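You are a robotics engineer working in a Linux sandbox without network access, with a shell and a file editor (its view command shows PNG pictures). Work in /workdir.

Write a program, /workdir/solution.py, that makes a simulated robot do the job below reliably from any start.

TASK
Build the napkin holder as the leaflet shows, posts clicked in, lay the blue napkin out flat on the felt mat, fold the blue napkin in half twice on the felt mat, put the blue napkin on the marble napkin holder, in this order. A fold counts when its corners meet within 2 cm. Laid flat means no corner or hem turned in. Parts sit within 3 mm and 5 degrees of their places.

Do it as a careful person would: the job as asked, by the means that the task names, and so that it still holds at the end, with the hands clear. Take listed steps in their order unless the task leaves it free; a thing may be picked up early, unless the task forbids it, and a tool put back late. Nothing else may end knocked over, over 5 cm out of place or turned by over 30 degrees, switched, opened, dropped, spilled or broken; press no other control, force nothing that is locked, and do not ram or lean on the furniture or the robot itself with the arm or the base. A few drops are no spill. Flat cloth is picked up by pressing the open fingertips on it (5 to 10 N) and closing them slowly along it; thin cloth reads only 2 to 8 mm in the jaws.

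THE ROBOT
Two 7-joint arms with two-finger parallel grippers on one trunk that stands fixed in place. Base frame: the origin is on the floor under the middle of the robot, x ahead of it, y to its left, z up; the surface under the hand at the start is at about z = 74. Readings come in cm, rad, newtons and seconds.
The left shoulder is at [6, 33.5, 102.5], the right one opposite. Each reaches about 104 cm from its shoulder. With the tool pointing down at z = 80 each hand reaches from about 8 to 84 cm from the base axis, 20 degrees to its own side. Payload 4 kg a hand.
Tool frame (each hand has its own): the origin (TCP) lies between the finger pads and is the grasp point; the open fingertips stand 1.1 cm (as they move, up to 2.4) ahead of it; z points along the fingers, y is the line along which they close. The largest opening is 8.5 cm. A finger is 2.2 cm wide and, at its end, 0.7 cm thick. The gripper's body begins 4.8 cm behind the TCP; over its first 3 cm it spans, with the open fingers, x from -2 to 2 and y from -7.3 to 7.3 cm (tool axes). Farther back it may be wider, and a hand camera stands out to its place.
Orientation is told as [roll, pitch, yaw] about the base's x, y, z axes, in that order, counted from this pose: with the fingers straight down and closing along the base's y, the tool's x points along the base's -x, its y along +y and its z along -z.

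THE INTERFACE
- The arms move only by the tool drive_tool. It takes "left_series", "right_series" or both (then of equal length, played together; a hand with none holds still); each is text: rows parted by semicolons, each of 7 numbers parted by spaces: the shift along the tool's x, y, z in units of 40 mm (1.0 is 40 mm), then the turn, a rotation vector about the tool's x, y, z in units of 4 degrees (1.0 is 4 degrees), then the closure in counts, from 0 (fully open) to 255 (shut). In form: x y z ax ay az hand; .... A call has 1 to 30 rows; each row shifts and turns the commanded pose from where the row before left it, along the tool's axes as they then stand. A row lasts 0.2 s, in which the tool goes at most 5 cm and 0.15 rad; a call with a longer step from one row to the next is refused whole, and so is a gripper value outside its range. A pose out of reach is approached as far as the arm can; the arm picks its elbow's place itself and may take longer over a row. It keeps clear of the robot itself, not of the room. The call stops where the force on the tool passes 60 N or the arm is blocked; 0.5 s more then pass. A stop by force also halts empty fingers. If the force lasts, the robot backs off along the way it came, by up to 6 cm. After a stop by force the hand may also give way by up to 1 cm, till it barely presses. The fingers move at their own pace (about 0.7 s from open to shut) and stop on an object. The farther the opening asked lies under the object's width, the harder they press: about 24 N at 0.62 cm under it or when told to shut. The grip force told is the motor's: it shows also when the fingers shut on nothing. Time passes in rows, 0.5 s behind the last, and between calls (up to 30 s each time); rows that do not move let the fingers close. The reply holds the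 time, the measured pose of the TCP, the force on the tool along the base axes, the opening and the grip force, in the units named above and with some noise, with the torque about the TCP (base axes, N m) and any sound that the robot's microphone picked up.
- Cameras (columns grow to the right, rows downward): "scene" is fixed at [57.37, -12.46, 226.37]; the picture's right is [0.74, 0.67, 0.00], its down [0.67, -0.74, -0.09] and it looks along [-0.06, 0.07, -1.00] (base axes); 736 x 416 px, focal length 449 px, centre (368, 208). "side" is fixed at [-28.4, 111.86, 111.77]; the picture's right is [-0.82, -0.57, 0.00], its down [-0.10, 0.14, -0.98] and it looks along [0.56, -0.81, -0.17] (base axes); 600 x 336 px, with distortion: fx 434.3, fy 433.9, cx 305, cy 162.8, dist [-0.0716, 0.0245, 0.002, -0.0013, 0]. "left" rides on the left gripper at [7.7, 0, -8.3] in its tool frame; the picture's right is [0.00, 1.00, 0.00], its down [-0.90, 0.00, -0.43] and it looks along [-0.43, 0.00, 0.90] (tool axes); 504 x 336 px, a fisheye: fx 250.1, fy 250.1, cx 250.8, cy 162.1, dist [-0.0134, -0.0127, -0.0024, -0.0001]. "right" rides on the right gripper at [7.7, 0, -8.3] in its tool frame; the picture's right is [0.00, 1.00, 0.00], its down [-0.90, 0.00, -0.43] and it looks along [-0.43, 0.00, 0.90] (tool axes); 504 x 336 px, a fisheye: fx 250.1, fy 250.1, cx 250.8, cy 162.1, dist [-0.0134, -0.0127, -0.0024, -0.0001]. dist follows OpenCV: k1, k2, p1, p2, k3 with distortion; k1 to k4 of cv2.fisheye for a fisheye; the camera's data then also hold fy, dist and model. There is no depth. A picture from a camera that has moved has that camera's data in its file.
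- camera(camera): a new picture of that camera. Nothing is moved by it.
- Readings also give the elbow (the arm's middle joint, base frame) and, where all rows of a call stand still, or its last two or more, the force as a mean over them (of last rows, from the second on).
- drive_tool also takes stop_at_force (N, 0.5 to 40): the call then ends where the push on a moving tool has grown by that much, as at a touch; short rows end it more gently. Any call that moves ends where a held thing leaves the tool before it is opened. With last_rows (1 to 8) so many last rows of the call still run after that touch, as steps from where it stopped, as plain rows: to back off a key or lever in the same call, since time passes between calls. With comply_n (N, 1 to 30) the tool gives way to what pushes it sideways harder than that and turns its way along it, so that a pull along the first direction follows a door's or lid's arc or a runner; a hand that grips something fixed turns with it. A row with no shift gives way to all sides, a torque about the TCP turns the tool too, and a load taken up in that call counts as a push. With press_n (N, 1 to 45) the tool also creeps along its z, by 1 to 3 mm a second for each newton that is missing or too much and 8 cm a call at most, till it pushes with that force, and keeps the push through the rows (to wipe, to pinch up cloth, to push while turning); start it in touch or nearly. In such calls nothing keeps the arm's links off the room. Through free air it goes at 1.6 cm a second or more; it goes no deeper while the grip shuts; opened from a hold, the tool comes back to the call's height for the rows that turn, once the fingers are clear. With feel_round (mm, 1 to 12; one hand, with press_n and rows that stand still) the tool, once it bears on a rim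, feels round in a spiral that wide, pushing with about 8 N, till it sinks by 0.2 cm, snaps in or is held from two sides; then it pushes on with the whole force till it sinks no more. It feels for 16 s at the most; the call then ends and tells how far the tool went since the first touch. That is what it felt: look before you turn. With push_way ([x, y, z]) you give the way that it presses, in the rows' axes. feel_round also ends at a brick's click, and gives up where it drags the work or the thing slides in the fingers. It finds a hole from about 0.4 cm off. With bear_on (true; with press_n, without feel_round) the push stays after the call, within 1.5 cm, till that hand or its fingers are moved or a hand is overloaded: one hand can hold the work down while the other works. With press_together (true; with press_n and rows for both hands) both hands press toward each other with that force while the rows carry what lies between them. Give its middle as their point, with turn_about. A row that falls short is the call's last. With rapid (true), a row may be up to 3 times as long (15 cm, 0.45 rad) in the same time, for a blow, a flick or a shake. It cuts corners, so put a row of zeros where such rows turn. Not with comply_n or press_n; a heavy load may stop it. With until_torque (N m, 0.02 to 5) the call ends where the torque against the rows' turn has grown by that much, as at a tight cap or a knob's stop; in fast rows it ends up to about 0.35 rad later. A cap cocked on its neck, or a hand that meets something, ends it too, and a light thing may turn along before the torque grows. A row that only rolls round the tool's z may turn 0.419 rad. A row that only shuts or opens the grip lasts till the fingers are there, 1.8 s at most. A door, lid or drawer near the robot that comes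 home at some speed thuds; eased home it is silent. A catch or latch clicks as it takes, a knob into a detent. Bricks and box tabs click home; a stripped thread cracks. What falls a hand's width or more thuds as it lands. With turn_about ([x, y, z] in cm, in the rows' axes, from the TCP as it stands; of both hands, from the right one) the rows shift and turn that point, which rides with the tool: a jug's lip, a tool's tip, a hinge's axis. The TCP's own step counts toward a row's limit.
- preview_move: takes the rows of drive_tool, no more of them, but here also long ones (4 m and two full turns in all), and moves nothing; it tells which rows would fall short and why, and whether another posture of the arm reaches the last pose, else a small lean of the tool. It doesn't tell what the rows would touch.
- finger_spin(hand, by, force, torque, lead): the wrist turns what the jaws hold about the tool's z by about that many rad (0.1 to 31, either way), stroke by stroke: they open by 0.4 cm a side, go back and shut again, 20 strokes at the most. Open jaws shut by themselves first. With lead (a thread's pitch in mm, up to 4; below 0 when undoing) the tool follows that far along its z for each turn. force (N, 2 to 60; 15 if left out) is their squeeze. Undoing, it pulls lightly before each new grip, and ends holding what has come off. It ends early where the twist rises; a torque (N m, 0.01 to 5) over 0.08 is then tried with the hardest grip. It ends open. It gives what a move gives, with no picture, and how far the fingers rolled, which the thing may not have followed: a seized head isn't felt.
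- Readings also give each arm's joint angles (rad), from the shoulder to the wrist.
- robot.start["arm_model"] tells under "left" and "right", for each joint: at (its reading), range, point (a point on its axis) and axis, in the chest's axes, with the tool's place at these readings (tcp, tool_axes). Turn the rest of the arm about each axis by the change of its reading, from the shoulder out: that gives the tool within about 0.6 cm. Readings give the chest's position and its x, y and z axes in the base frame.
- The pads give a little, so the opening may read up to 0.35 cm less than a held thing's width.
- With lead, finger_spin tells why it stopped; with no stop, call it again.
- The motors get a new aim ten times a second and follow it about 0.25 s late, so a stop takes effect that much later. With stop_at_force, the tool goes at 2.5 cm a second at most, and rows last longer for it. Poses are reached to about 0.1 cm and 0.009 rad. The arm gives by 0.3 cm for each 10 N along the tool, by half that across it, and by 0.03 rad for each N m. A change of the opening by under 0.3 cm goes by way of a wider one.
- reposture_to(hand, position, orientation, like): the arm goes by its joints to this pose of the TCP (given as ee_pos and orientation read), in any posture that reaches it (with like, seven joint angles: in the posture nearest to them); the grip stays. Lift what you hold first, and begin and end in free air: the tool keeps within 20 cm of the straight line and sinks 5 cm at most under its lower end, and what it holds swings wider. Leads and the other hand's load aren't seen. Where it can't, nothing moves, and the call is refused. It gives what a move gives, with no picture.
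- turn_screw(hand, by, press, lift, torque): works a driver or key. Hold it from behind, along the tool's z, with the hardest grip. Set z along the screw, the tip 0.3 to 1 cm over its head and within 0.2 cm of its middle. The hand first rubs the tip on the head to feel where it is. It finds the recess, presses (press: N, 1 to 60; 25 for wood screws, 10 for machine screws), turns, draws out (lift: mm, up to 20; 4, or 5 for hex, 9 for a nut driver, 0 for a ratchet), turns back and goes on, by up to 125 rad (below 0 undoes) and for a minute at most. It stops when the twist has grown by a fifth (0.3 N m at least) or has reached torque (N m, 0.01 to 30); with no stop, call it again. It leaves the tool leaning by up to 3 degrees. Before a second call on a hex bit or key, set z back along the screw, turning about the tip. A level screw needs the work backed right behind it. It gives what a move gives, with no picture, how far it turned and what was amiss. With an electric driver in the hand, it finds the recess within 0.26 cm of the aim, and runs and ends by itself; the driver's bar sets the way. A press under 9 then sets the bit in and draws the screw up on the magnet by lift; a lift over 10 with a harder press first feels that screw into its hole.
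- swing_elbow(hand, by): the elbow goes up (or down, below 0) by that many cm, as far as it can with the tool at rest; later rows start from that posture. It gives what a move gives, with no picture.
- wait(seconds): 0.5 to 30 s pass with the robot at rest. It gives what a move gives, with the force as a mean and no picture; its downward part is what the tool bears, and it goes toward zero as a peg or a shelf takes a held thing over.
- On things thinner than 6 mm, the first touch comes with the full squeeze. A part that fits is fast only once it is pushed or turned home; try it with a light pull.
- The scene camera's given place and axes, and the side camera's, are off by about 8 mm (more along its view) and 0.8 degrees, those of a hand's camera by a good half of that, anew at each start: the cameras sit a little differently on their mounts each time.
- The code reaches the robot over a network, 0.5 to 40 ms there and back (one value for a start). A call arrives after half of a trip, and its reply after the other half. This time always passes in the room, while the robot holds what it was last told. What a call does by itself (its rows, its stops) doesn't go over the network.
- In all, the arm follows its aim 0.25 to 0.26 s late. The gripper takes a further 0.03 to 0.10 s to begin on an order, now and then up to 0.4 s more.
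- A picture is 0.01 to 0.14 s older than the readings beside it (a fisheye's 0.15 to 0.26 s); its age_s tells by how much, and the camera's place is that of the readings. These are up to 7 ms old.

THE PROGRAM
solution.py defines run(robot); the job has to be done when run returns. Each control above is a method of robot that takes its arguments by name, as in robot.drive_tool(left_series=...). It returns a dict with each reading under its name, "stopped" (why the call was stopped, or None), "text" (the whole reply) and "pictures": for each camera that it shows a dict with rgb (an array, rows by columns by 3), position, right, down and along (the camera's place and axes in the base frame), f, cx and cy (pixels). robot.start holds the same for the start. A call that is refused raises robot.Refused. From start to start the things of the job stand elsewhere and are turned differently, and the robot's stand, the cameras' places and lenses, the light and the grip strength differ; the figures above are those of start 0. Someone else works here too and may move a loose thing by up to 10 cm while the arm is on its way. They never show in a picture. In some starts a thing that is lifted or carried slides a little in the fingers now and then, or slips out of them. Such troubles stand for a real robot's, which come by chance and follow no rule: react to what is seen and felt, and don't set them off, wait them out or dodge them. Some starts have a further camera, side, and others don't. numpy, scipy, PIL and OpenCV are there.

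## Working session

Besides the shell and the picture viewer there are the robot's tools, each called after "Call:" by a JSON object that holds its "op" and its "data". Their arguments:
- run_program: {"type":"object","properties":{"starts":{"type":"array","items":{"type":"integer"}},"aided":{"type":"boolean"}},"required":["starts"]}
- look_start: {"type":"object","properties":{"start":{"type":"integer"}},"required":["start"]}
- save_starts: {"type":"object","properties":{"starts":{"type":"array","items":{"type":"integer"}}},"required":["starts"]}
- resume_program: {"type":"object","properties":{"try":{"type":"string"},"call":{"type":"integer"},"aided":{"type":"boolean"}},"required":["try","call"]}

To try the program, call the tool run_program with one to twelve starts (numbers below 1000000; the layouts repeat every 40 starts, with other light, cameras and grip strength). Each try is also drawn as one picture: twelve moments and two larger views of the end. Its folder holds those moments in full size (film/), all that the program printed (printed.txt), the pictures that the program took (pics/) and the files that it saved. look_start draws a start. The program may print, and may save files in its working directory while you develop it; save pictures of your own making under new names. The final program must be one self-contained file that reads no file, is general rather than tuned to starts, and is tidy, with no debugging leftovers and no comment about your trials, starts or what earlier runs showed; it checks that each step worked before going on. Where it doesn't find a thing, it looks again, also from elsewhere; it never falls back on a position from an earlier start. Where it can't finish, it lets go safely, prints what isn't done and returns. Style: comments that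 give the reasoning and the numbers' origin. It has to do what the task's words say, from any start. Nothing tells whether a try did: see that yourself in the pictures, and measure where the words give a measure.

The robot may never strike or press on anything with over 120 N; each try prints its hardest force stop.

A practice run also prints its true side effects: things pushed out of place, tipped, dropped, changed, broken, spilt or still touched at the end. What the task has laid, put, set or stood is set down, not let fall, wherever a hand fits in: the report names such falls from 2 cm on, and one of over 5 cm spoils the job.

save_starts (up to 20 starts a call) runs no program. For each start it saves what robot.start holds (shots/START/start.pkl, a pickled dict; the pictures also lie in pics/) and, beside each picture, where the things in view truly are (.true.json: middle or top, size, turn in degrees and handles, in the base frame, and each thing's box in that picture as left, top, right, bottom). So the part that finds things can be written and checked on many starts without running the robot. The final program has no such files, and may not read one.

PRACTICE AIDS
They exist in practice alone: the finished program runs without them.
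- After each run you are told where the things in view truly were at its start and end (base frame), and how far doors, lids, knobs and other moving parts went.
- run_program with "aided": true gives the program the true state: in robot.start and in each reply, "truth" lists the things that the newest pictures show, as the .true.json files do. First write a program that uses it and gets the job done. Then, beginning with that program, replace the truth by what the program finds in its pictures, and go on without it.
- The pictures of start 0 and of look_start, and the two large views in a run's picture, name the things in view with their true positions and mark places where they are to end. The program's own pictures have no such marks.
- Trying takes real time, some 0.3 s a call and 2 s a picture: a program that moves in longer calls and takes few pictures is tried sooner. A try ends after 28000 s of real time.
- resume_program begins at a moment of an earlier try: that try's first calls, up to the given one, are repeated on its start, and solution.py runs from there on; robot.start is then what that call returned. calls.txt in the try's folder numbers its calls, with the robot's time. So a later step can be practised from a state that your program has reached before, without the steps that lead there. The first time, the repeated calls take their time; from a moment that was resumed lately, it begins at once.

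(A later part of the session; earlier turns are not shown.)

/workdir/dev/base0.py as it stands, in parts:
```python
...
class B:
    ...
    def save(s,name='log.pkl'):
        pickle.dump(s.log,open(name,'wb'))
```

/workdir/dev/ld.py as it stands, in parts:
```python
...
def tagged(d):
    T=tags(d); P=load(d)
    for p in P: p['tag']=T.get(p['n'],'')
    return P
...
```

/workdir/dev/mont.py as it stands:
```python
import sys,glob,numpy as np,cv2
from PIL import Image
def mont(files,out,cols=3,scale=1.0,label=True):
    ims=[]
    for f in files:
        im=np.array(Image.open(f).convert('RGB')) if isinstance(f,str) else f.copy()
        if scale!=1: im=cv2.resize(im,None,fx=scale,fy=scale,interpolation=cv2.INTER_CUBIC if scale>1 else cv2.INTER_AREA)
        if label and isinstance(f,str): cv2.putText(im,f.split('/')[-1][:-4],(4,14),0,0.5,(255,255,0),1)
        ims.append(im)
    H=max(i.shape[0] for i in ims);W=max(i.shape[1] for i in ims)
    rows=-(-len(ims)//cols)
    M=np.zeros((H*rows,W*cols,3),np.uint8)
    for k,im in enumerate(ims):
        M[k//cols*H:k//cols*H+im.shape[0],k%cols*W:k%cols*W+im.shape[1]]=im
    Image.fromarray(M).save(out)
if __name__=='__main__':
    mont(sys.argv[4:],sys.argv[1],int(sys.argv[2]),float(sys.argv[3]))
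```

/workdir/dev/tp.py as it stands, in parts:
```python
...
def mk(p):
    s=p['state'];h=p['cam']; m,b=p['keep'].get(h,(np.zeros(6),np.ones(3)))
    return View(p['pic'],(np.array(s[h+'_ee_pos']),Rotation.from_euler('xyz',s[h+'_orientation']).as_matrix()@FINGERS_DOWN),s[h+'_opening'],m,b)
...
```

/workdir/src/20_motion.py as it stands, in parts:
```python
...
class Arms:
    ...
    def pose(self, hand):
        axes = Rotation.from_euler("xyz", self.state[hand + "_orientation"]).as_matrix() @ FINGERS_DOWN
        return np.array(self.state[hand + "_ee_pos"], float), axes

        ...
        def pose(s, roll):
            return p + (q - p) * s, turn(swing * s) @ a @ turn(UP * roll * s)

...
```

```bash
cd /workdir && cat src/70_fold.py src/37_outline.py dev/spy.py dev/m2.py dev/m3.py dev/R.sh dev/B.sh dev/n.sh dev/tp.py
```

```text
# ---------------------------------------------------------------------------------------------
# Folding the napkin and putting it on the holder
# ---------------------------------------------------------------------------------------------

class Folder(Cloth):
    def first_fold(self, outline):
        """Lift the napkin by the middles of its side hems: both halves hang alike, and are drawn down as one.

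        The crease ends on the far side, and the right hand keeps its end. Returns the outline, or None.
        """
        arms, mat, box = self.arms, self.mat, outline.box
        spots = {}
        for hand in HANDS:
            hem = outline.nearest((outline.end(1, SIDE[hand]) + outline.end(-1, SIDE[hand])) / 2)
            spots[hand] = (hem - box.left * SIDE[hand] * 1.3, tool(box.yaw + math.pi / 2))
            self.side[hand] = 0.0
        self.bench.rise("right", 92)
        arms.move({hand: (at(xy, 95), axes) for hand, (xy, axes) in spots.items()})
        self.pinch(spots)
        if not all(map(self.holds, HANDS)):
            return None
        span, axes = self.span(), tool(mat.yaw + math.pi / 2)
        crease = max(60 - mat.middle[0], 1.5)  # where both hands reach the second fold, with the hems on the mat

        def both(ahead, height):
            """A little to the left, which keeps the knuckles off the holder in the second fold."""
            return {hand: tips(at(mat.place(ahead, 1.3 + SIDE[hand] * span / 2), MAT_Z + height), axes) for hand in HANDS}

        # The way down runs flat enough to keep the hems trailing, so that they can't curl under.
        if not (self.follow([both(0, 10), both(0, 20), both(crease - 22, 20)], 12, rest=4)
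                and self.follow([both(crease - back, height) for back, height in ((20, 16), (14, 9), (6, 3.5), (0, 0.7))],
                                10, rest=2)):
            return None
        self.slip_off("left", mat.ahead, 3.0)
        outline = self.overview("left", mat.place(crease - 15, 3), 100)
        note('FOLD1', self.bench.robot.n, fold_gaps())  # DEV
        return outline

    def slip_off(self, hand, direction, length):
        """Open a hand while it moves on, so that the trailing finger doesn't push the cloth back."""
        position, axes = self.arms.aim[hand]
        self.arms.play({hand: [(position + at(direction, 0) * s, axes, grip_for(min(2 * s, 3.0)))
                               for s in np.arange(0.5, length + 0.1, 0.5)]})
        self.lift_off([hand])
        del self.side[hand]

    def second_fold(self, outline):
        """Carry the right half over onto the left one.

        A pinch takes the upper layer alone. So the left hand pins both near corners with one finger, the
        right hand raises their hems against the other, and the left hand shuts on them.
        """
        arms = self.arms
        near_right, near_left = outline.end(-1, -1), outline.end(-1, 1)
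        hem = Frame(near_right, heading(near_left - near_right) - math.pi / 2)
        width, left, ahead = norm(near_left - near_right), at(hem.left, 0), at(hem.ahead, 0)
        opening, pin, held = 4.0, at(hem.place(1.6, 2.6), MAT_Z + 0.1), self.fingertips("right")

        def turned(part):
            """The right hand turns half round with its end of the crease; at first it leans away from the left one."""
            return tilt(tool(hem.yaw + math.pi * (0.5 - part)), hem.ahead, -10 * DEG * (1 - part))

        arms.go("right", *tips(held + UP * 0.6, turned(0)), speed=8)
        upright = tool(hem.yaw, 20 * DEG)
        rolled = tilt(upright, hem.left, -3 * DEG)  # the inner finger alone bears
        spot = pin[:2] - hem.left * opening / 2
        arms.go("left", *tips(at(spot, 88), rolled, grip_for(opening)))
        self.hover({"left": (spot, rolled)}, grip_for(opening), 1.3)
        arms.shift("left", -UP * 2.2, speed=3, stop_at_force=2)
        arms.go("left", rest=3, press_n=5, bear_on=True)
        reach = norm(pin - held)
        if not self.follow([{"right": tips(pin + left * s + UP * z + ahead * math.sqrt(reach ** 2 - s ** 2 - z ** 2), turned(part))}
                            for s, z, part in ((-1, 4, 0), (2, 7, 0.2), (5, 8, 0.4), (8, 7, 0.5))], 8, rest=2):
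            return None
        position = arms.position("left")
        arms.aim["left"], self.side["left"] = (position, arms.aim["left"][1]), 0.0
        arms.play({"left": [(position + left * k * opening / 2 + UP * min(0.25, 0.5 * k), rolled, grip_for(opening * (1 - k)))
                            for k in np.r_[np.linspace(0, 1, 8)[1:], 1, 1]]})
        note('SHUT', arms.opening("left"), arms.opening("right"))  # DEV
        starts = {"left": pin[:2], "right": held[:2]}
        ends = {hand: xy + hem.left * (width + 0.7 - 2 * hem.local(xy)[1]) for hand, xy in starts.items()}
        ends["right"] = ends["right"] - hem.ahead * 1.2
        goals = []
        for k, height, part in ((0.25, 8, 0.5), (0.5, 10, 0.65), (0.75, 5, 0.9), (0.92, 1.7, 1), (1, 0.9, 1)):
            places = {hand: at(starts[hand] + (ends[hand] - starts[hand]) * k, MAT_Z + 0.1 + height) for hand in HANDS}
            places["right"] -= ahead * 1.2 * (1 - k) * (part - 0.5) * 2
            leans = [tilt(turned(part), way(outward("right", places["right"])), lean * DEG) for lean in range(0, 31, 5)]
            axes = min(leans, key=lambda axes: strain("right", *tips(places["right"], axes)))
            goals.append({"left": tips(places["left"], upright), "right": tips(places["right"], axes)})
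        if not (self.holds("left") and self.follow(goals, 10, rest=2)):
            return None
        note('DOWN2', self.bench.robot.n)  # DEV
        self.slip_off("left", hem.left, 4.2)
        self.slip_off("right", hem.ahead, 3.0)
        self.bench.park("left")
        self.bench.rise("right", 90)
        outline = self.overview("right", hem.place(7, width * 0.75), 94)
        note('FOLD2', self.bench.robot.n, fold_gaps())  # DEV
        return outline

    def put_on_holder(self, outline):
        """Take the folded napkin by the middle of its back, draw it over the near rail and down onto the marble."""
        arms, holder, box = self.arms, self.bench.holder, outline.box
        back = outline.nearest((outline.end(1, -1) + outline.end(-1, -1)) / 2)
        axes = tilt(tool(box.yaw), box.left, 3 * DEG)  # the outer finger scrapes the felt and gets under the layers
        self.side["right"] = 0.0
        self.pinch({"right": (back + box.left * (2.8 - PINCH / 2), axes)}, 5, at(box.left, 0) * PINCH / 2 * 0.95)
        start, axes = holder.local(self.fingertips("right")), tool(holder.yaw)
        drag = [tips(at(holder.place(*place), MAT_Z + 1.1), axes) for place in
                ((start[0] * 0.5, start[1] - 4), (0, start[1] - 10), (0, 23))]
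        over = [tips(at(holder.place(0, left), z), tilt(axes, -holder.left, lean * DEG)) for left, z, lean in
                ((15, 84, 0), (7, 84, 0), (1, 83, 0), (-4, 80, 12), (-6.3, MARBLE_Z + 0.8, 24))]
        if not (self.holds("right") and self.follow([{"right": goal} for goal in drag + over], 6, rest=2)):
            return None
        arms.go("right", grip=grip_for(2.0), rest=2)
        del self.side["right"]
        arms.shift("right", at(holder.left * 3, 9), speed=8)
        self.bench.rise("right", 92)
        view = self.bench.look_at("right", at(holder.middle, MARBLE_Z), 96, holder.yaw, 20 * DEG, 0)
        outline = find_napkin([view], holder.middle, 20, MARBLE_Z + 0.5)
        note('PUT', self.bench.robot.n, outline.share, holder.local(outline.box.middle), outline.size, outline.box.yaw / DEG, outline.dent, fold_gaps())  # DEV
        return outline

# ---------------------------------------------------------------------------------------------
# Finding the napkin
# ---------------------------------------------------------------------------------------------

EDGE = 36.6  # the napkin's edge, measured lying flat
Corner = namedtuple("Corner", "xy inward angle")


class Outline:
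    """The napkin's outline as seen from straight above."""

    def __init__(self, grid, mask):
        self.grid, self.mask = grid, mask
        self.cells = grid.place(np.argwhere(mask))
        self.middle = self.cells.mean(0)
        self.share = len(self.cells) * grid.step ** 2 / EDGE ** 2  # of the flat napkin's area
        rim = max(cv2.findContours(mask.astype(np.uint8), cv2.RETR_EXTERNAL, cv2.CHAIN_APPROX_NONE)[0], key=len)
        rim = ndimage.gaussian_filter1d(grid.place(rim[:, 0, ::-1]), 1.5, axis=0, mode="wrap")
        run = np.r_[0, np.cumsum(np.linalg.norm(np.diff(rim, axis=0), axis=1))]
        self.rim = np.stack([np.interp(np.arange(0, run[-1], 0.1), run, rim[:, k]) for k in (0, 1)], axis=1)

    def covers(self, xy):
        return self.grid.sample(self.mask, np.atleast_2d(xy)) > 0.5

    @cached_property
    def corners(self):
        """Where the rim turns outward sharply, judged over 4 cm to either side."""
        before, after = (np.roll(self.rim, k, axis=0) - self.rim for k in (40, -40))
        before, after = (v / np.maximum(np.linalg.norm(v, axis=1, keepdims=True), 1e-9) for v in (before, after))
        angle = np.arccos(np.clip((before * after).sum(1), -1, 1))
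        inward = before + after
        inward /= np.maximum(np.linalg.norm(inward, axis=1, keepdims=True), 1e-9)
        angle[~self.covers(self.rim + inward * 1.2)] = math.pi
        sharpest = (angle == ndimage.minimum_filter1d(angle, 61, mode="wrap")) & (angle < 135 * DEG)
        return [Corner(self.rim[k], inward[k], angle[k]) for k in np.flatnonzero(sharpest)]

    @cached_property
    def box(self):
        """The smallest rectangle round the outline, turned less than 45 degrees from the base's axes."""
        middle, _, degrees = cv2.minAreaRect(self.rim.astype(np.float32))
        return Frame(middle, wrap(degrees * DEG, math.pi / 2))

    @cached_property
    def size(self):
        return np.ptp(self.box.local(self.rim), axis=0)

    def end(self, ahead, left):
        """The point of the rim that reaches farthest into one corner of that rectangle."""
        return self.rim[np.argmax(self.box.local(self.rim) @ (ahead, left))]

    def nearest(self, xy):
        return self.rim[np.argmin(np.linalg.norm(self.rim - xy, axis=1))]

    @cached_property
    def dent(self):
        """How far the rim strays from straight lines between its four ends."""
        ends = [self.end(*signs) for signs in ((1, 1), (-1, 1), (-1, -1), (1, -1))]
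        inside = [(self.rim - a) @ left_of(unit(b - a)) for a, b in zip(ends, ends[1:] + ends[:1])]
        return float(np.abs(np.min(inside, axis=0)).max())

    def tip(self, direction):
        """The corner that stands out farthest in a direction."""
        end = self.rim[np.argmax(self.rim @ direction)]
        near = [corner for corner in self.corners if norm(corner.xy - end) < 3]
        if near:
            return min(near, key=lambda corner: norm(corner.xy - end))
        return Corner(end, unit(self.cells[np.linalg.norm(self.cells - end, axis=1) < 5].mean(0) - end), 150 * DEG)


def find_napkin(views, near, half, z):
    """The outline of the largest blue patch on the level z, or None."""
    grid = Grid(near, half, 0.15 if np.max(half) > 15 else 0.08)
    flats = [view.flatten(view.blue, grid, z) for view in views]
    least = np.min([np.where(known, flat, 9) for flat, known in flats], axis=0)
    blue = grid.blur(np.where(least > 8, 0, np.clip(least, 0, 1)), 0.12) > 0.5
    labels, count = ndimage.label(ndimage.binary_opening(blue, iterations=1))
    if count == 0:
        return None
    mask = ndimage.binary_fill_holes(labels == 1 + np.argmax(np.bincount(labels.ravel())[1:]))
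    return Outline(grid, mask) if mask.sum() * grid.step ** 2 > 6 else None


# ---- development only ----
import time, pickle, json, sys
class Spy:
    def __init__(s, robot):
        s.r=robot; s.start=robot.start; s.Refused=robot.Refused; s.f=open('log.txt','w'); s.n=0; s.pics=[]; s.keep={}; s.truth=robot.start.get('truth'); s.t0=time.time(); s.state=robot.start
        global SPY; SPY=s
    def note(s,*a):
        s.f.write('## '+' '.join(str(np.round(x,2).tolist()) if isinstance(x,np.ndarray) else ('%.2f'%x if isinstance(x,float) else str(x)) for x in a)+'\n'); s.f.flush()
    def __getattr__(s, name):
        fn=getattr(s.r,name)
        def call(**kw):
            t=time.time(); s.n+=1
            try: r=fn(**kw)
            except s.Refused as e:
                s.note('REFUSED',name,e); raise
            if 'truth' in r: s.truth=r['truth']
            if name=='camera':
                p=dict(r['pictures'][kw['camera']]); p.pop('rgb')
                s.pics.append(dict(n=s.n,cam=kw['camera'],pic=p,state={k:v for k,v in s.state.items() if k not in('pictures','text','truth','arm_model')},truth=r.get('truth'),keep=dict(s.keep),rgb=cv2.imencode('.png',r['pictures'][kw['camera']]['rgb'])[1]))
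                nap=[t for t in r.get('truth',[]) if t['name']=='blue napkin']
                s.f.write('%d pic#%d %s %s\n'%(s.n,len(s.pics)-1,kw['camera'],(nap[0]['own_corners'],nap[0]['lies_open']) if nap else ''))
            elif 'clock' in r:
                s.state=r
                hs=[h for h in HANDS if h+'_series' in kw or kw.get('hand')==h] or HANDS
                o={k:v for k,v in kw.items() if 'series' not in k and k not in('hand','position','orientation','like')}
                extra=[l for l in r['text'].split('\n') if not l.startswith(('clock','left_','right_','chest','left joints','right joints'))]
                s.f.write('%d %.1f (%.0f) %s %s'%(s.n,r['clock'],time.time()-s.t0,name[:5],o or ''))
                for h in hs:
                    q=r[h+'_joint angles']
                    s.f.write(' | %s %s %s F%s o%.2f/%.0f e%.0f,%.0f q%.1f,%.1f,%.1f,%.1f'%(h[0].upper(),r[h+'_ee_pos'],np.round(np.degrees(r[h+'_orientation']),1).tolist(),r[h+'_ft_force'],r[h+'_opening'],r[h+'_grasp_force'],r[h+'_elbow'][1],r[h+'_elbow'][2],q[2],q[4],q[5],q[6]))
                s.f.write(' '+' / '.join(extra).replace('the force on the tool changed by as much as was asked','FORCE').split('; the commanded')[0][:170]+'\n')
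            s.f.flush()
            return r
        return call
    def things(s,name): return [t for t in s.truth if t['name']==name]
    def done(s):
        pickle.dump(s.pics,open('pics.pkl','wb'))
def note(*a): SPY.note(*a)
def run(robot):
    s=Spy(robot)
    try: main(s)
    except Exception:
        import traceback; s.note(traceback.format_exc()); print(traceback.format_exc()[-600:])
    finally: s.done()

def truth(name,key='centre',near=None):
    T=[t[key] for t in (SPY.truth or []) if t['name']==name]
    if near is not None and T: T=min(T,key=lambda c:norm(np.array(c[:2])-near[:2]))
    return 'T%s'%T

def napkin():
    T=[t for t in (SPY.truth or []) if t['name']=='blue napkin']
    return 'T%s %s'%(np.round(T[0]['own_corners'],1).tolist(),T[0]['lies_open']) if T else 'T-'

ROUNDS=6
def _nap():
    T=[t for t in (SPY.truth or []) if t['name']=='blue napkin']
    return np.array(T[0]['own_corners']) if T else None
def corner_off(xy):
    C=_nap()
    return 'T-' if C is None else 'off%s'%np.sort(np.linalg.norm(C[:,:2]-xy[:2],axis=1))[:2].round(1).tolist()
def fold_gaps():
    C=_nap()
    if C is None: return 'T-'
    return 'gaps%s'%sorted(round(norm(a-b),1) for a,b in itertools.combinations(C,2))

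def main(robot):
    b=Bench(robot); b.get_ready(); b.survey(); Builder(b).build(); note('BUILT',robot.n)
    b.park('right'); b.true_camera('left'); note('READY',robot.n)
    o=Spreader(b).spread(); note('FLAT',robot.n)
    f=Folder(b); o=f.first_fold(o)
    o=o and f.second_fold(o)
    o=o and f.put_on_holder(o)
    note('END',bool(o)); f.let_go()

def main(robot):
    b=restore(robot)
    o=Spreader(b).spread(); note('FLAT',robot.n)
    f=Folder(b); o=f.first_fold(o)
    o=o and f.second_fold(o)
    o=o and f.put_on_holder(o)
    note('END',bool(o)); f.let_go()
#!/bin/bash
# R.sh RUN MAIN: build for resuming RUN (restores calibration, mat and holder)
cd /workdir; python - "$1" <<'P' > tmp/keep.py
import sys,pickle,re,glob,numpy as np,os
d='runs/'+sys.argv[1]; s=d.split('start')[-1]
k=pickle.load(open(d+'/pics.pkl','rb'))[-1]['keep']
L=open(d+'/log.txt').read()
def fr(n):
    m=re.findall(r'## %s (\[.*?\]) (\S+)'%n,L)[-1]; return 'Frame(%s,%s*DEG)'%m
print('def restore(robot):\n    b=Bench(robot); b.mat=%s; b.holder=%s'%(fr('MAT'),fr('HOLDER')))
print("    note('MAT',b.mat.middle,b.mat.yaw/DEG); note('HOLDER',b.holder.middle,b.holder.yaw/DEG)")
for h in k: print('    b.mount[%r],b.balance[%r]=robot.keep[%r]=np.array(%s),np.array(%s)'%(h,h,h,k[h][0].tolist(),np.array(k[h][1],float).tolist()))
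print('    return b')
P
cat src/[1-8]*.py dev/spy.py tmp/keep.py dev/$2.py > solution.py; python -c "import solution"
#!/bin/bash
cd /workdir; cat src/[1-8]*.py dev/spy.py dev/$1.py > solution.py; python -c "import solution"
#!/bin/bash
# n.sh RUNPREFIX [grep] [width]: the notes of runs
cd /workdir; for d in runs/$1*; do echo "== $d"; grep -E "^## |leant|blocked|out of reach|left the tool|pop|thud|Error|Failed" $d/log.txt | grep -v -e LOOK | sed -E 's/^([0-9]+ [0-9.]+).*q[-0-9.,]+/\1/; s/^## //' | grep -E "${2:-.}" | cut -c1-${3:-120}; done
import sys,time; sys.path.insert(0,'/workdir')
from dev.ld import *
for f in sorted(glob.glob('/workdir/src/[1-8]*.py')): exec(open(f).read())
def mk(p):
    s=p['state'];h=p['cam']; m,b=p['keep'].get(h,(np.zeros(6),np.ones(3)))
    return View(p['pic'],(np.array(s[h+'_ee_pos']),Rotation.from_euler('xyz',s[h+'_orientation']).as_matrix()@FINGERS_DOWN),s[h+'_opening'],m,b)
def T(p,name): return [t for t in p['truth'] if t['name']==name]
def r(v,n=2): return None if v is None else np.round(v,n).tolist()
def pics(pattern,tag):
    for d in sorted(glob.glob('runs/'+pattern)):
        for p in tagged(d):
            if p['tag']==tag: p['d']=d[5:]; yield p
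def draw(v,bodies,im=None,k=2):
    im=cv2.resize(v.rgb.clip(0,255).astype(np.uint8),None,fx=k,fy=k,interpolation=cv2.INTER_CUBIC) if im is None else im
    m=np.zeros(im.shape[:2],np.uint8)
    for b in bodies: cv2.fillConvexPoly(m,cv2.convexHull(np.round((v.project(b)+.5)*k-.5).astype(np.int32)),1)
    cv2.drawContours(im,cv2.findContours(m,cv2.RETR_LIST,cv2.CHAIN_APPROX_NONE)[0],-1,(255,0,255),1)
    return im
```

```bash
cd /workdir && cat src/30_vision.py; cat dev/m4.py | head -20; cat dev/mock.py
```

```text
# ---------------------------------------------------------------------------------------------
# Cameras
# ---------------------------------------------------------------------------------------------

CAMERA_IN_TOOL = np.array([7.7, 0.0, -8.3])


def tip_ahead(opening):
    """How far the fingertips stand ahead of the TCP (felt by touching the table)."""
    return float(np.interp(opening, [0.0, 3.0, 4.5, 6.5, 8.5], [2.45, 2.45, 2.25, 1.8, 1.1]))


class Grid:
    """A level raster over the table: rows run along x, columns along y."""

    def __init__(self, middle, half, step):
        half = np.broadcast_to(half, 2)
        self.low, self.step = np.asarray(middle[:2], float) - half, step
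        self.shape = tuple(int(2 * h / step) + 1 for h in half)

    def points(self):
        return self.place(np.indices(self.shape).transpose(1, 2, 0))

    def place(self, cell):
        return self.low + np.asarray(cell) * self.step

    def cell(self, xy):
        return (np.asarray(xy)[..., :2] - self.low) / self.step

    def sample(self, image, xy):
        cell = self.cell(xy)
        return ndimage.map_coordinates(image.astype(np.float32), [cell[..., 0], cell[..., 1]], order=1)

    def blur(self, image, sigma):
        return cv2.GaussianBlur(image.astype(np.float32), (0, 0), sigma / self.step)


class View:
    """One picture of a hand camera, with the geometry that belongs to it."""

    def __init__(self, picture, pose, opening, mount=np.zeros(6), balance=np.ones(3)):
        self.picture, self.pose, self.opening = picture, pose, opening
        self.rgb = picture["rgb"].astype(np.float32) * np.float32(balance)
        self.focal = np.array([picture["f"], picture.get("fy", picture["f"])])
        self.centre = np.array([picture["cx"], picture["cy"]])
        self.dist = np.array(picture["dist"], float)
        self.remount(mount)
        self.clear = self._clear_pixels()

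    def rebalanced(self, balance):
        return View(self.picture, self.pose, self.opening, self.mount, balance)

    def remount(self, mount):
        """Apply the camera's error on its mount: a shift and a turn in the camera's own axes."""
        self.mount = mount
        axes = np.array([self.picture[k] for k in ("right", "down", "along")], float).T
        self.origin = np.array(self.picture["position"], float) + axes @ mount[:3]
        self.axes = axes @ turn(mount[3:])

    def _spread(self, angle):
        k, square = self.dist, angle * angle
        return 1 + square * (k[0] + square * (k[1] + square * (k[2] + square * k[3])))

    def project(self, points):
        local = (np.asarray(points, float) - self.origin) @ self.axes
        side = np.maximum(np.hypot(local[..., 0], local[..., 1]), 1e-9)
        angle = np.minimum(np.arctan2(side, local[..., 2]), 1.5)
        return local[..., :2] * (angle * self._spread(angle) / side)[..., None] * self.focal + self.centre

    def ray(self, pixels):
        flat = (np.asarray(pixels, float) - self.centre) / self.focal
        radius = np.maximum(np.linalg.norm(flat, axis=-1), 1e-9)
        angle = radius
        for _ in range(6):
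            angle = radius / self._spread(angle)
        return np.concatenate([flat * (np.sin(angle) / radius)[..., None], np.cos(angle)[..., None]], -1) @ self.axes.T

    def on_plane(self, pixels, z):
        ray = self.ray(pixels)
        return (self.origin + ray * ((z - self.origin[2]) / ray[..., 2])[..., None])[..., :2]

    def _clear_pixels(self):
        """The pixels inside the lens's circle that the hand's own fingers leave free."""
        clear = np.zeros(self.rgb.shape[:2], np.uint8)
        cv2.circle(clear, tuple(int(c) for c in self.centre), int(0.99 * self.focal[0]), 1, -1)
        gap, tip = self.opening / 2, tip_ahead(self.opening)
        pad = [(1.3, gap - 0.15, tip + 0.2), (1.3, gap + 1.0, tip + 0.2), (1.3, gap + 1.9, tip - 1.8),
               (1.3, gap - 0.15, tip - 4.0), (1.3, gap + 2.1, tip - 4.0)]
        links = [(1.9, gap - 0.3, tip - 3.4), (1.9, gap + 3.0, tip - 3.2), (2.0, 7.4, tip - 5.0),
                 (2.0, 7.4, -8.5), (2.0, 0.6, -8.5)]
        for part in (pad, links):
            for side in (-1, 1):
                corners = np.array([(x * front, y * side, z) for x, y, z in part for front in (-1, 1)])
                pixels = self.project(self.pose[0] + corners @ self.pose[1].T)
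                cv2.fillConvexPoly(clear, cv2.convexHull(np.round(pixels).astype(np.int32)), 0)
        clear[-16:] = 0  # the gripper's body
        return clear

    def flatten(self, image, grid, z):
        """An image of this view as seen from straight above on the level z, and where it is known."""
        points = grid.points()
        pixels = self.project(np.dstack([points, np.full(grid.shape, z)])).astype(np.float32)
        flat = cv2.remap(image, pixels[..., 0], pixels[..., 1], cv2.INTER_LINEAR, borderMode=cv2.BORDER_REPLICATE)
        return flat, cv2.remap(self.clear, pixels[..., 0], pixels[..., 1], cv2.INTER_NEAREST) > 0

    @cached_property
    def brass(self):
        """Yellowness: 1 on brass, lit or not, 0 on grey things and on the red-brown wood."""
        red, green, blue = self.rgb.transpose(2, 0, 1)
        return np.clip((1.5 * green - blue - 0.5 * red) / (0.1 * (red + green + blue) + 8) - 0.15, 0, 1)

    @cached_property
    def blue(self):
        """Blueness: over 0.5 on the napkin, in its shadows too."""
        red, green, blue = cv2.GaussianBlur(self.rgb, (0, 0), 0.5).transpose(2, 0, 1)
        return np.clip((blue - 0.7 * red - 0.3 * green - 2) / (0.16 * (red + green + blue) + 10), -1, 2)


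def peak(score):
    """The highest place of a score map, between its cells, and its value."""
    cell = np.array(np.unravel_index(np.argmax(score), score.shape))
    place = cell.astype(float)
    for axis in (0, 1):
        if 0 < cell[axis] < score.shape[axis] - 1:
            step = np.eye(2, dtype=int)[axis]
            before, here, after = score[tuple(cell - step)], score[tuple(cell)], score[tuple(cell + step)]
            place[axis] += 0.5 * (after - before) / max(2 * here - before - after, 1e-9)
    return place, float(score[tuple(cell)])


def calibrate(views, middle):
    """The camera's error on its mount, from views of the felt with the hand turned and raised.

    The felt's speckle lies on a known level, so a patch must land on the same spot in all views.
    Returns the mount error and the median misfit that is left.
    """
    grid, mount, patch = Grid(middle, 19.0, 0.1), np.zeros(6), 16
    misfit = math.inf
    for search in (18, 4):
        flats = []
        for view in views:
            view.remount(mount)
            grey, known = view.flatten(view.rgb.mean(2), grid, MAT_Z)
            other = view.flatten(np.maximum(view.brass, view.blue), grid, MAT_Z)[0] > 0.35
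            speckle = grid.blur(grey, 0.08) - grid.blur(grey, 0.4)
            flats.append((speckle, ndimage.minimum_filter(known & ~other, 2 * patch + 9, mode="constant")))
        pairs, reach = [], patch + search
        for a in range(len(views)):
            for b in range(a):
                places = []
                for i in range(reach, grid.shape[0] - reach, 20):
                    for j in range(reach, grid.shape[1] - reach, 20):
                        if flats[a][1][i, j] and flats[b][1][i, j]:
                            found, score = peak(cv2.matchTemplate(
                                flats[b][0][i - reach:i + reach + 1, j - reach:j + reach + 1],
                                flats[a][0][i - patch:i + patch + 1, j - patch:j + patch + 1], cv2.TM_CCOEFF_NORMED))
                            if score > 0.45:
                                places.append([at(grid.place(c), MAT_Z) for c in ((i, j), found + (i, j) - search)])
                if len(places) > 5:
                    places = np.array(places)
                    pairs.append((views[a], views[a].project(places[:, 0]), views[b], views[b].project(places[:, 1])))
        if len(pairs) < 3:
            return np.zeros(6), math.inf

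        def gaps(trial):
            for view in views:
                view.remount(trial)
            apart = [one.on_plane(p, MAT_Z) - two.on_plane(q, MAT_Z) for one, p, two, q in pairs]
            return np.r_[np.concatenate(apart).ravel(), trial / np.repeat([0.5, 0.01], 3) * 0.03]

        fit = least_squares(gaps, mount, loss="soft_l1", f_scale=0.04, x_scale=np.repeat([1.0, 0.03], 3))
        mount, misfit = fit.x, float(np.median(np.abs(fit.fun)))
    for view in views:
        view.remount(mount)
    return mount, misfit


def felt_balance(views, middle):
    """Gains that make the felt a neutral grey, so that colours mean the same in any light."""
    grid = Grid(middle, 17.0, 0.5)
    colours = []
    for view in views:
        flat, known = view.flatten(view.picture["rgb"], grid, MAT_Z)
        colours.append(flat[known])
    colour = np.median(np.concatenate(colours), axis=0)
    return colour.mean() / colour


def main(robot):
    b=restore(robot); A=b.arms; C=Cloth(b); mat=b.mat
    def corners(k):
        robot.camera(camera='scene'); P=_nap()
        return {h:max(P,key=lambda c:mat.local(c)@(k,SIDE[h])) for h in HANDS}
    def trial(name,k,kind,op,a,l,force,steps=9,pull=False):
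        P=corners(k); spots={}
        for h in HANDS:
            xy=P[h][:2]-np.array([k*a,SIDE[h]*l])
            side={'diag':heading(np.array([k,SIDE[h]]))+(math.pi if k<0 else 0),'hem':math.pi/2,'cross':0.0}[kind]
            spots[h]=(xy,level(h,at(xy,MAT_Z),side))
        A.move({h:tips(at(xy,81),ax,grip_for(op)) for h,(xy,ax) in spots.items()})
        A.move({h:tips(at(xy,76.0),ax) for h,(xy,ax) in spots.items()},speed=10)
        for h in HANDS: A.shift(h,-UP*2.8,speed=3,stop_at_force=3)
        ks=np.r_[0,0,np.linspace(0,1,steps),1,1]
        A.play({h:[(*A.aim[h],grip_for(op*(1-q))) for q in ks] for h in HANDS},press_n=force)
        low={h:A.position(h) for h in HANDS}
        A.move({h:(low[h]+UP*0.3,None) for h in HANDS},rest=2); o1=[A.opening(h) for h in HANDS]
        A.move({h:(low[h]+UP*4-at(mat.left,0)*SIDE[h]*0.7,None) for h in HANDS},speed=8,rest=2); o2=[A.opening(h) for h in HANDS]
# kinematic dry run of the cloth code
import sys,glob,pickle
sys.path.insert(0,'/workdir')
for f in sorted(glob.glob('/workdir/src/[1-8]*.py')): exec(open(f).read())
def note(*a): pass
napkin=corner_off=fold_gaps=lambda *a:''
ROUNDS=3
class Mock:
    class Refused(Exception): pass
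    n=0
    def __init__(s,pos):
        s.P={h:(np.array(pos[h],float),tool(0)) for h in HANDS}; s.o={h:8.5 for h in HANDS}; s.start=s.st(); s.worst={}; s.tag=''
    def st(s):
        d=dict(stopped=None,text='')
        for h in HANDS:
            p,R=s.P[h]; d[h+'_ee_pos']=p.tolist(); d[h+'_orientation']=Rotation.from_matrix(R@FINGERS_DOWN).as_euler('xyz').tolist()
            d[h+'_opening']=s.o[h]; d[h+'_ft_force']=[0,0,0]; d[h+'_joint angles']=[0,0,SWIVEL[h],0,0,0,arm_shape(h,p,R)[2]*(1 if h=='right' else -1)]
        return d
    def wait(s,seconds): return s.st()
    def drive_tool(s,**k):
        f=sys._getframe(1)
        while f.f_code.co_name not in('first_fold','second_fold','put_on_holder','smooth','unravel','lay_by_hem','<module>'): f=f.f_back
        tag='%s:%d'%(f.f_code.co_name,f.f_lineno)+' '+'<'.join([x.name for x in __import__('traceback').extract_stack()[-7:-3]])
        for h in HANDS:
            if h+'_series' not in k: continue
            for row in k[h+'_series'].split(';'):
                v=np.array(row.split(),float); p,R=s.P[h]
                assert norm(v[:3])*4<=5 and norm(v[3:6])*4*DEG<=0.15,(tag,row)
                q=p+R@v[:3]*4; R2=R@turn(v[3:6]*4*DEG)
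                if 'stop_at_force' in k and (q+2.45*R2[:,2])[2]<74.55: q=p
                s.P[h]=(q,R2); s.o[h]=max(0.2,np.interp(v[6],[0,120,200,240,255],[8.5,4.52,1.8,.4,0]))
                w=(strain(h,q,R2),C.cramped(q,R2)); a=arm_shape(h,q,R2)
                if w[0]>2.5 or 0.3<w[1]<5:
                    if sum(w)>sum(s.worst.get((tag,h),[0,0])[:2]): s.worst[(tag,h)]=[round(x,1) for x in (*w,a[0],a[1]/DEG,a[2]/DEG,*q,math.acos(min(1,-R2[2,2]))/DEG)]
        return s.st()
def rect(mid,size):
    g=Grid(mid,30,0.15); return Outline(g,np.all(np.abs(g.points()-mid)<np.array(size)/2,axis=-1))
for m in ((47.8,2),(47.8,-13),(62.8,2),(62.8,-13)):
    m=np.array(m); R=Mock(PARKED); b=Bench(R); b.mat=Frame(m); b.holder=Frame(m+(-4.3,-37))
    b.look=lambda h:None
    C=Folder(b); cr=max(60-m[0],1.5)
    seq=[rect(m+(cr-9.1,0),(18.2,36.6)),rect(m+(cr-9.1,9),(18.3,18.3)),rect(b.holder.middle,(18.3,18.3))]
    find_napkin=lambda *a:seq.pop(0)
    o=C.first_fold(rect(m,(36.6,36.6))); o=C.second_fold(o); o=C.put_on_holder(o); assert o
    b.park('right'); S=Spreader(b); sq=rect(m,(36,36)); find_napkin=lambda *a:sq
    assert S.nearly_flat(sq); S.is_flat(sq); S.smooth(sq); b.park('right')
    for k in range(4):
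        cs=sorted(sq.corners,key=lambda c:heading(c.xy-m)); assert S.lay_by_hem(*S.best_hem(sq,[cs[k].xy,cs[(k+1)%4].xy])); S.let_go(); b.park('right'); b.park('left')
    S.unravel(sq); S.let_go()
    print(m); [print('  ',k,[float(x) for x in v]) for k,v in R.worst.items()]
```

```bash
cd /workdir && cat src/35_parts.py
```

```text
# ---------------------------------------------------------------------------------------------
# Finding the mat and the brass parts. Their sizes are measured from close pictures.
# ---------------------------------------------------------------------------------------------

MAT_HALF = np.array([20.8, 21.3])
MARBLE_Z, MARBLE_HALF = 75.5, 13.0
SOCKET_Z, SOCKET_OFF = 76.8, 11.7  # a socket's rim, and its offset from the marble's middle
POST_HALF = 3.75
POST_IN_BLOCK_Z, POST_SEATED_Z, RAIL_SEATED_Z = 78.35, 79.5, 82.3  # heights of the parts' middles
# (place along the axis, radius): the pin that clicks in, the shaft, the collar, the rail's pin
POST_PROFILE = (((-3.75, 0.22), (-2.7, 0.44)), ((-2.73, 0.63), (-1.0, 0.53)), ((-1.0, 0.53), (2.2, 0.53)),
                ((2.22, 0.72), (2.35, 0.72)), ((2.35, 0.34), (3.5, 0.34), (3.75, 0.15)))
CIRCLE = np.array([way(angle) for angle in np.arange(16) * math.pi / 8])


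def turned_part(middle, axis, profile):
    """A lathe part as convex bodies, each given by points on its rims."""
    across = unit(np.cross(axis, UP if abs(axis[2]) < 0.7 else (1.0, 0.0, 0.0)))
    circle = CIRCLE @ np.array([across, np.cross(axis, across)])
    return [np.concatenate([middle + axis * s + circle * radius for s, radius in body]) for body in profile]


def socket_shape(xy):
    return turned_part(at(xy, 0), UP, [((MARBLE_Z, 0.9), (SOCKET_Z, 0.9))])


def post_shape(middle, axis=UP):
    return turned_part(middle, axis, POST_PROFILE)


def head_shape(middle):
    """The upper end of a standing post. The shaft is left out: it mirrors what lies round it."""
    return turned_part(middle, UP, POST_PROFILE[3:])


def rail_shape(middle, along):
    normal = unit(UP - along * along[2])
    ends = [middle + along * SOCKET_OFF * side for side in (-1, 1)]
    eyes = [turned_part(end, normal, [((-0.5, 0.85), (0.5, 0.85))])[0] for end in ends]
    corners = np.array([np.cross(normal, along) * a + normal * b for a in (-0.4, 0.4) for b in (-0.4, 0.4)])
    stops = [middle + along * s for s in np.linspace(-11, 11, 9)]  # in pieces, as the fisheye bends it
    return eyes + [np.concatenate([a + corners, b + corners]) for a, b in zip(stops, stops[1:])]


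def agreement(view, bodies, usable=None):
    """How well the outline of these bodies matches an outline of brass in the view: 1 at best."""
    outlines = [view.project(body) for body in bodies]
    pixels, size = np.concatenate(outlines), np.array(view.clear.shape[::-1])
    low, high = np.clip(pixels.min(0) - 9, 0, size).astype(int), np.clip(pixels.max(0) + 10, 0, size).astype(int)
    if min(high - low) < 6:
        return 0.0
    mask = np.zeros((high - low)[::-1] * 3, np.uint8)
    for outline in outlines:
        cv2.fillConvexPoly(mask, cv2.convexHull(np.round((outline - low) * 48 + 16).astype(np.int32)), 255, shift=4)
    mask = cv2.resize(mask, None, fx=1 / 3, fy=1 / 3, interpolation=cv2.INTER_AREA) / np.float32(255)
    window = np.s_[low[1]:high[1], low[0]:high[0]]
    mask = cv2.GaussianBlur(mask, (0, 0), 0.9)  # as soft as the picture
    edges = mask - cv2.GaussianBlur(mask, (0, 0), 3.2)
    seen = edges * (view.clear if usable is None else usable)[window]
    return float((seen * view.brass[window]).sum() / max((seen * mask).sum(), 0.4 * (edges * mask).sum(), 1.0))


def best_fit(score, guess, steps):
    """The values near a guess that give the highest score, and that score."""
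    guess, steps = np.array(guess, float), np.array(steps, float)
    start = np.vstack([np.zeros(len(guess)), np.eye(len(guess))])
    fit = minimize(lambda v: -score(guess + v * steps), start[0], method="Nelder-Mead",
                   options={"initial_simplex": start, "xatol": 0.03, "fatol": 1e-3, "maxfev": 70 * len(guess)})
    return guess + fit.x * steps, -float(fit.fun)


def brass_from_above(views, grid, z):
    """Brass on the level z. What several views see must show in all of them, which drops other levels."""
    flats = [view.flatten(view.brass, grid, z) for view in views]
    least = np.min([np.where(known, flat, 2) for flat, known in flats], axis=0)
    return np.where(least > 1, 0, least).astype(np.float32)


def spots(grid, image, sigma, count, least):
    """The middles of the strongest round spots."""
    score = (grid.blur(image, sigma) - grid.blur(image, 2.5 * sigma)) * 2
    cells = np.argwhere((score == ndimage.maximum_filter(score, int(3 * sigma / grid.step) | 1)) & (score > least))
    return [grid.place(cell) for cell in sorted(cells, key=lambda cell: -score[tuple(cell)])[:count]]


def bars(grid, image, length, width, count, least):
    """The middles and headings of the strongest straight strips of this size."""
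    half = int((length / 2 + 2.5) / grid.step)
    cells = (np.indices((2 * half + 1,) * 2).transpose(1, 2, 0) - half) * grid.step
    angles, scores = np.arange(0, math.pi, 0.7 * width / length), []
    for angle in angles:
        along, across = np.abs(cells @ way(angle)), np.abs(cells @ left_of(way(angle)))
        inside = (along < length / 2) & (across < width / 2)
        ends = (along > length / 2 + 0.3) & (along < length / 2 + 2.3) & (across < width / 2)
        flanks = (along < length / 2) & (across > width / 2 + 0.5) & (across < width / 2 + 1.3)
        kernel = inside / inside.sum() - 0.7 * flanks / flanks.sum() - 0.1 * ends / ends.sum()
        scores.append(cv2.filter2D(image, -1, kernel.astype(np.float32), borderType=cv2.BORDER_CONSTANT))
    score, angle_of, found = np.max(scores, axis=0), np.argmax(scores, axis=0), []
    while len(found) < count and score.max() > least:
        cell = np.unravel_index(np.argmax(score), score.shape)
        found.append(Frame(grid.place(cell), angles[angle_of[cell]]))
        local = np.abs(found[-1].local(grid.points()))
        score[(local[..., 0] < length) & (local[..., 1] < 1.5)] = 0
    return found


def find_mat(view):
    """The felt: a speckled grey rectangle on smooth brown wood. None if it doesn't show."""
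    grid = Grid(view.origin, 60, 0.25)
    colour, known = view.flatten(view.rgb, grid, MAT_Z)
    red, green, blue = grid.blur(colour, 0.2).transpose(2, 0, 1)
    grey = np.clip(1.6 - 8 * np.abs(red - blue) / (red + blue + 10), 0, 1)
    # The window's glare makes the wood grey too, but not speckled. Medians keep edges from counting.
    fine = np.abs(colour.mean(2) - grid.blur(colour.mean(2), 0.6)) / (green + 10)
    speckle = cv2.medianBlur(np.clip(fine * 2000, 0, 255).astype(np.uint8), 9).astype(np.float32)
    below = np.linalg.norm(grid.points() - view.origin[:2], axis=2) < 15
    felt = grey * np.clip(speckle / (np.percentile(speckle[below & known], 60) + 1) * 3 - 0.7, 0, 1)
    felt = np.where(known, felt - 0.5, 0)
    inner, sides = np.linspace(-0.9, 0.9, 19), CIRCLE[::4]
    edge = np.array([(side + left_of(side) * s) * MAT_HALF for side in sides for s in inner])
    normal = np.repeat(sides, len(inner), axis=0)
    area = np.array([(a, b) for a in inner[::3] for b in inner[::3]]) * MAT_HALF

    def score(places, yaw, band):
        axes = np.array([way(yaw), left_of(way(yaw))])
        inside, outside, middle = (grid.sample(felt, places[..., None, :] + points @ axes).mean(-1)
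                                   for points in (edge - normal * band, edge + normal * band, area))
        return inside - outside + middle

    places, yaws = Grid(view.origin, 25, 1.0).points().reshape(-1, 2), np.arange(-5, 6) * 4 * DEG
    scores = np.array([score(places, yaw, 1.3) for yaw in yaws])
    k, cell = np.unravel_index(scores.argmax(), scores.shape)
    (x, y, yaw), _ = best_fit(lambda v: score(v[:2], v[2], 0.3) + score(v[:2], v[2], 0.7),
                              (*places[cell], yaws[k]), (0.7, 0.7, 0.03))
    return Frame((x, y), yaw) if scores.max() > 0.7 else None


def find_socket(view, near, reach):
    grid = Grid(near, reach + 3, 0.1)
    for spot in spots(grid, brass_from_above([view], grid, SOCKET_Z - 0.6), 0.6, 3, 0.3):
        xy, score = best_fit(lambda v: agreement(view, socket_shape(v)), spot, (0.15, 0.15))
        if score > 0.5 and norm(xy - near) < reach:
            return xy
    return None


def find_holder(view):
    """The marble base from the square of its sockets, three of which must show."""
    grid = Grid(view.origin, 50, 0.2)
    places = np.array(spots(grid, brass_from_above([view], grid, SOCKET_Z - 0.6), 0.6, 60, 0.3))
    pale, known = view.flatten(view.rgb.min(2), grid, MARBLE_Z)
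    corners = np.array([(1, 1), (1, -1), (-1, -1), (-1, 1)]) * SOCKET_OFF
    squares = []
    for a in places:
        for b in places:
            if abs(norm(b - a) - 2 * SOCKET_OFF) < 1.5:
                frame = Frame((a + b + left_of(b - a)) / 2, wrap(heading(b - a), math.pi / 2))
                gaps = np.linalg.norm(frame.local(places)[:, None] - corners, axis=2)
                seen = gaps.min(0) < 1.6
                inner = [frame.place(*corner * share) for corner in corners for share in (0.2, 0.5, 0.8)]
                if seen.sum() >= 3 and np.median(grid.sample(pale, inner)) > 1.1 * np.median(pale[known]):
                    squares.append((np.minimum(gaps.min(0), 2.5).sum(), frame, places[gaps.argmin(0)][seen], corners[seen]))
    if not squares:
        return None
    _, frame, found, ideal = min(squares, key=lambda square: square[0])
    fit = least_squares(lambda v: (Frame(v, v[2]).local(found) - ideal).ravel(), (*frame.middle, frame.yaw),
                        loss="soft_l1", f_scale=0.2)
    return Frame(fit.x, fit.x[2])


def find_standing_posts(views, near, reach, z):
    """The posts that stand with their middles at the height z within reach of a place."""
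    grid, posts = Grid(near, reach + 3, 0.1), []
    for spot in spots(grid, brass_from_above(views, grid, z + 2.5), 0.5, 12, 0.25):
        xy, score = best_fit(lambda v: min(agreement(view, head_shape(at(v, z))) for view in views), spot, (0.15, 0.15))
        if score > 0.4 and norm(xy - near) < reach and all(norm(xy - other) > 1.5 for other in posts):
            posts.append(xy)
    return posts


def find_rails(view, near, reach, z):
    """The level rails whose middles are at the height z within reach of a place."""
    grid, rails = Grid(near, reach + 14, 0.25), []
    for bar in bars(grid, brass_from_above([view], grid, z), 25.0, 1.0, 3, 0.35):
        (x, y, yaw), score = best_fit(lambda v: agreement(view, rail_shape(at(v, z), at(way(v[2]), 0))),
                                      (*bar.middle, bar.yaw), (0.2, 0.2, 0.015))
        if score > 0.5 and norm((x, y) - near) < reach and all(norm((x, y) - rail.middle) > 1 for rail in rails):
            rails.append(Frame((x, y), yaw))
    return rails


def find_lying_posts(views, near, reach, z):
    """Posts that lie on the level z, each as a frame that is headed from its foot to its head."""
    grid, posts = Grid(near, reach + 5, 0.15), []
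    for bar in bars(grid, brass_from_above(views, grid, z + 0.7), 7.0, 1.2, 4, 0.3):
        def score(v):
            return np.mean([agreement(view, post_shape(at(v, z + 0.7), at(way(v[2]), 0))) for view in views])

        (x, y, yaw), value = max((best_fit(score, (*bar.middle, bar.yaw + half), (0.25, 0.25, 0.05))
                                  for half in (0, math.pi)), key=lambda fit: fit[1])
        if value > 0.5 and norm((x, y) - near) < reach:
            posts.append((value, Frame((x, y), yaw)))
    return posts


def find_in_hand(view, shape, middle, axis, slides):
    """A held part's middle and axis in the tool's axes, from where they were when it was gripped.

    The pads keep it in their plane, but in that plane it may have slid or swung. None if it is gone.
    """
    position, axes = view.pose
    everywhere = np.ones_like(view.clear)
    across = np.cross((0.0, 1.0, 0.0), axis)

    def place(v):
        return middle + axis * v[0] + across * v[1] + (0, v[2], 0), turn((0, v[3], 0)) @ axis

    def score(v):
        new_middle, new_axis = place(v)
        doubt = 0.02 * math.hypot(v[1] / 0.4, v[2] / 0.15, v[3] / (3 * DEG))
        return agreement(view, shape(position + axes @ new_middle, axes @ new_axis), everywhere) - doubt

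    guesses = sorted(((slide, shift, 0, 0) for slide in slides for shift in (-0.4, 0, 0.4)), key=score)[-2:]
    values, value = max((best_fit(score, guess, (0.2, 0.15, 0.05, 0.03)) for guess in guesses), key=lambda fit: fit[1])
    return place(values) if value > 0.4 else None
```

```bash
cd /workdir && cat dev/ld.py | head -50; cat > tmp/t.py <<'E'
exec(open('dev/tp.py').read())
P=[p for p in tagged('runs/045_start3') if p['tag']=='overview']
print([p['n'] for p in P])
ims=[]
for p in P:
    if p['n'] in (344,345,343,346):
        v=mk(p); im=v.rgb.clip(0,255).astype(np.uint8).copy(); im[v.clear==0]//=2; ims.append(im); print(p['n'],v.pose[0],np.degrees(p['state']['left_orientation']))
Image.fromarray(np.hstack(ims)).save('tmp/a.png')
E
python tmp/t.py
```

```text
import pickle,cv2,glob,sys,numpy as np
sys.path.insert(0,'/workdir/dev')
from mont import mont
def load(d):
    P=pickle.load(open(d+'/pics.pkl','rb'))
    for p in P:
        p['rgb']=cv2.imdecode(p['rgb'],1); p['pic']['rgb']=p['rgb']
    return P
def show(d,ns,out='tmp/a.png',cols=3,scale=1,crop=None):
    P=load(d); ims=[]
    for p in P:
        if ns is None or p['n'] in ns:
            im=p['rgb'].copy()
            if crop: im=im[crop[1]:crop[3],crop[0]:crop[2]]
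            if im.shape[1]>504: im=cv2.resize(im,(504,int(im.shape[0]*504/im.shape[1])),interpolation=cv2.INTER_AREA)
            im=cv2.resize(im,None,fx=scale,fy=scale,interpolation=cv2.INTER_CUBIC if scale>=1 else cv2.INTER_AREA)
            cv2.putText(im,'%d %s'%(p['n'],p['cam']),(4,14),0,0.5,(255,255,0),1); ims.append(im)
    mont(ims,out,cols)
def tags(d):
    T={}
    for l in open(d+'/log.txt'):
        if l.startswith('## LOOK'):
            w=l.split(); T[int(w[-1])]='_'.join(w[2:-1])
    return T
def tagged(d):
    T=tags(d); P=load(d)
    for p in P: p['tag']=T.get(p['n'],'')
    return P
def sheet(dirs,want,out='tmp/a.png',scale=0.62,cols=None):
    ims=[]
    for d in dirs:
        P=tagged(d)
        for w in want:
            tag,cam,k=(w.split(':')+['',''])[:3]
            Q=[p for p in P if p['tag']==tag and (not cam or p['cam']==cam)]
            im=Q[int(k or 0)]['rgb'].copy() if len(Q)>int(k or 0) else np.zeros((336,504,3),np.uint8)
            if im.shape[1]>504: im=np.ascontiguousarray(im[40:376,116:620]) if im.shape[0]>400 else np.ascontiguousarray(im[:,48:552])
            im=cv2.resize(im,None,fx=scale,fy=scale,interpolation=cv2.INTER_AREA if scale<1 else cv2.INTER_CUBIC)
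            cv2.putText(im,d.split('start')[-1]+' '+w,(4,14),0,0.45,(255,255,0),1); ims.append(im)
    mont(ims,out,cols or len(want))
def allpics(d,out='tmp/a.png',cols=4,scale=0.85,skip=('x',),crop=None):
    ims=[]
    for p in tagged(d):
        if p['cam']=='scene' or p['tag'] in skip: continue
        im=p['rgb'] if crop is None else p['rgb'][crop[1]:crop[3],crop[0]:crop[2]]
        im=cv2.resize(im,None,fx=scale,fy=scale,interpolation=cv2.INTER_AREA if scale<1 else cv2.INTER_CUBIC); cv2.putText(im,'%d %s %s'%(p['n'],p['tag'],p['cam'][0]),(4,14),0,0.45,(255,255,0),1); ims.append(im)
    mont(ims,out,cols)
[227, 242, 265, 280, 298, 318, 331, 344, 357, 370, 412, 425, 438]
344 [ 37.77   5.09 111.88] [  0.          19.59515659 179.79415611]Traceback (most recent call last):
  File "/workdir/tmp/t.py", line 8, in <module>
    Image.fromarray(np.hstack(ims)).save('tmp/a.png')
    ^^^^^
NameError: name 'Image' is not defined. Did you mean: 'ndimage'?
```

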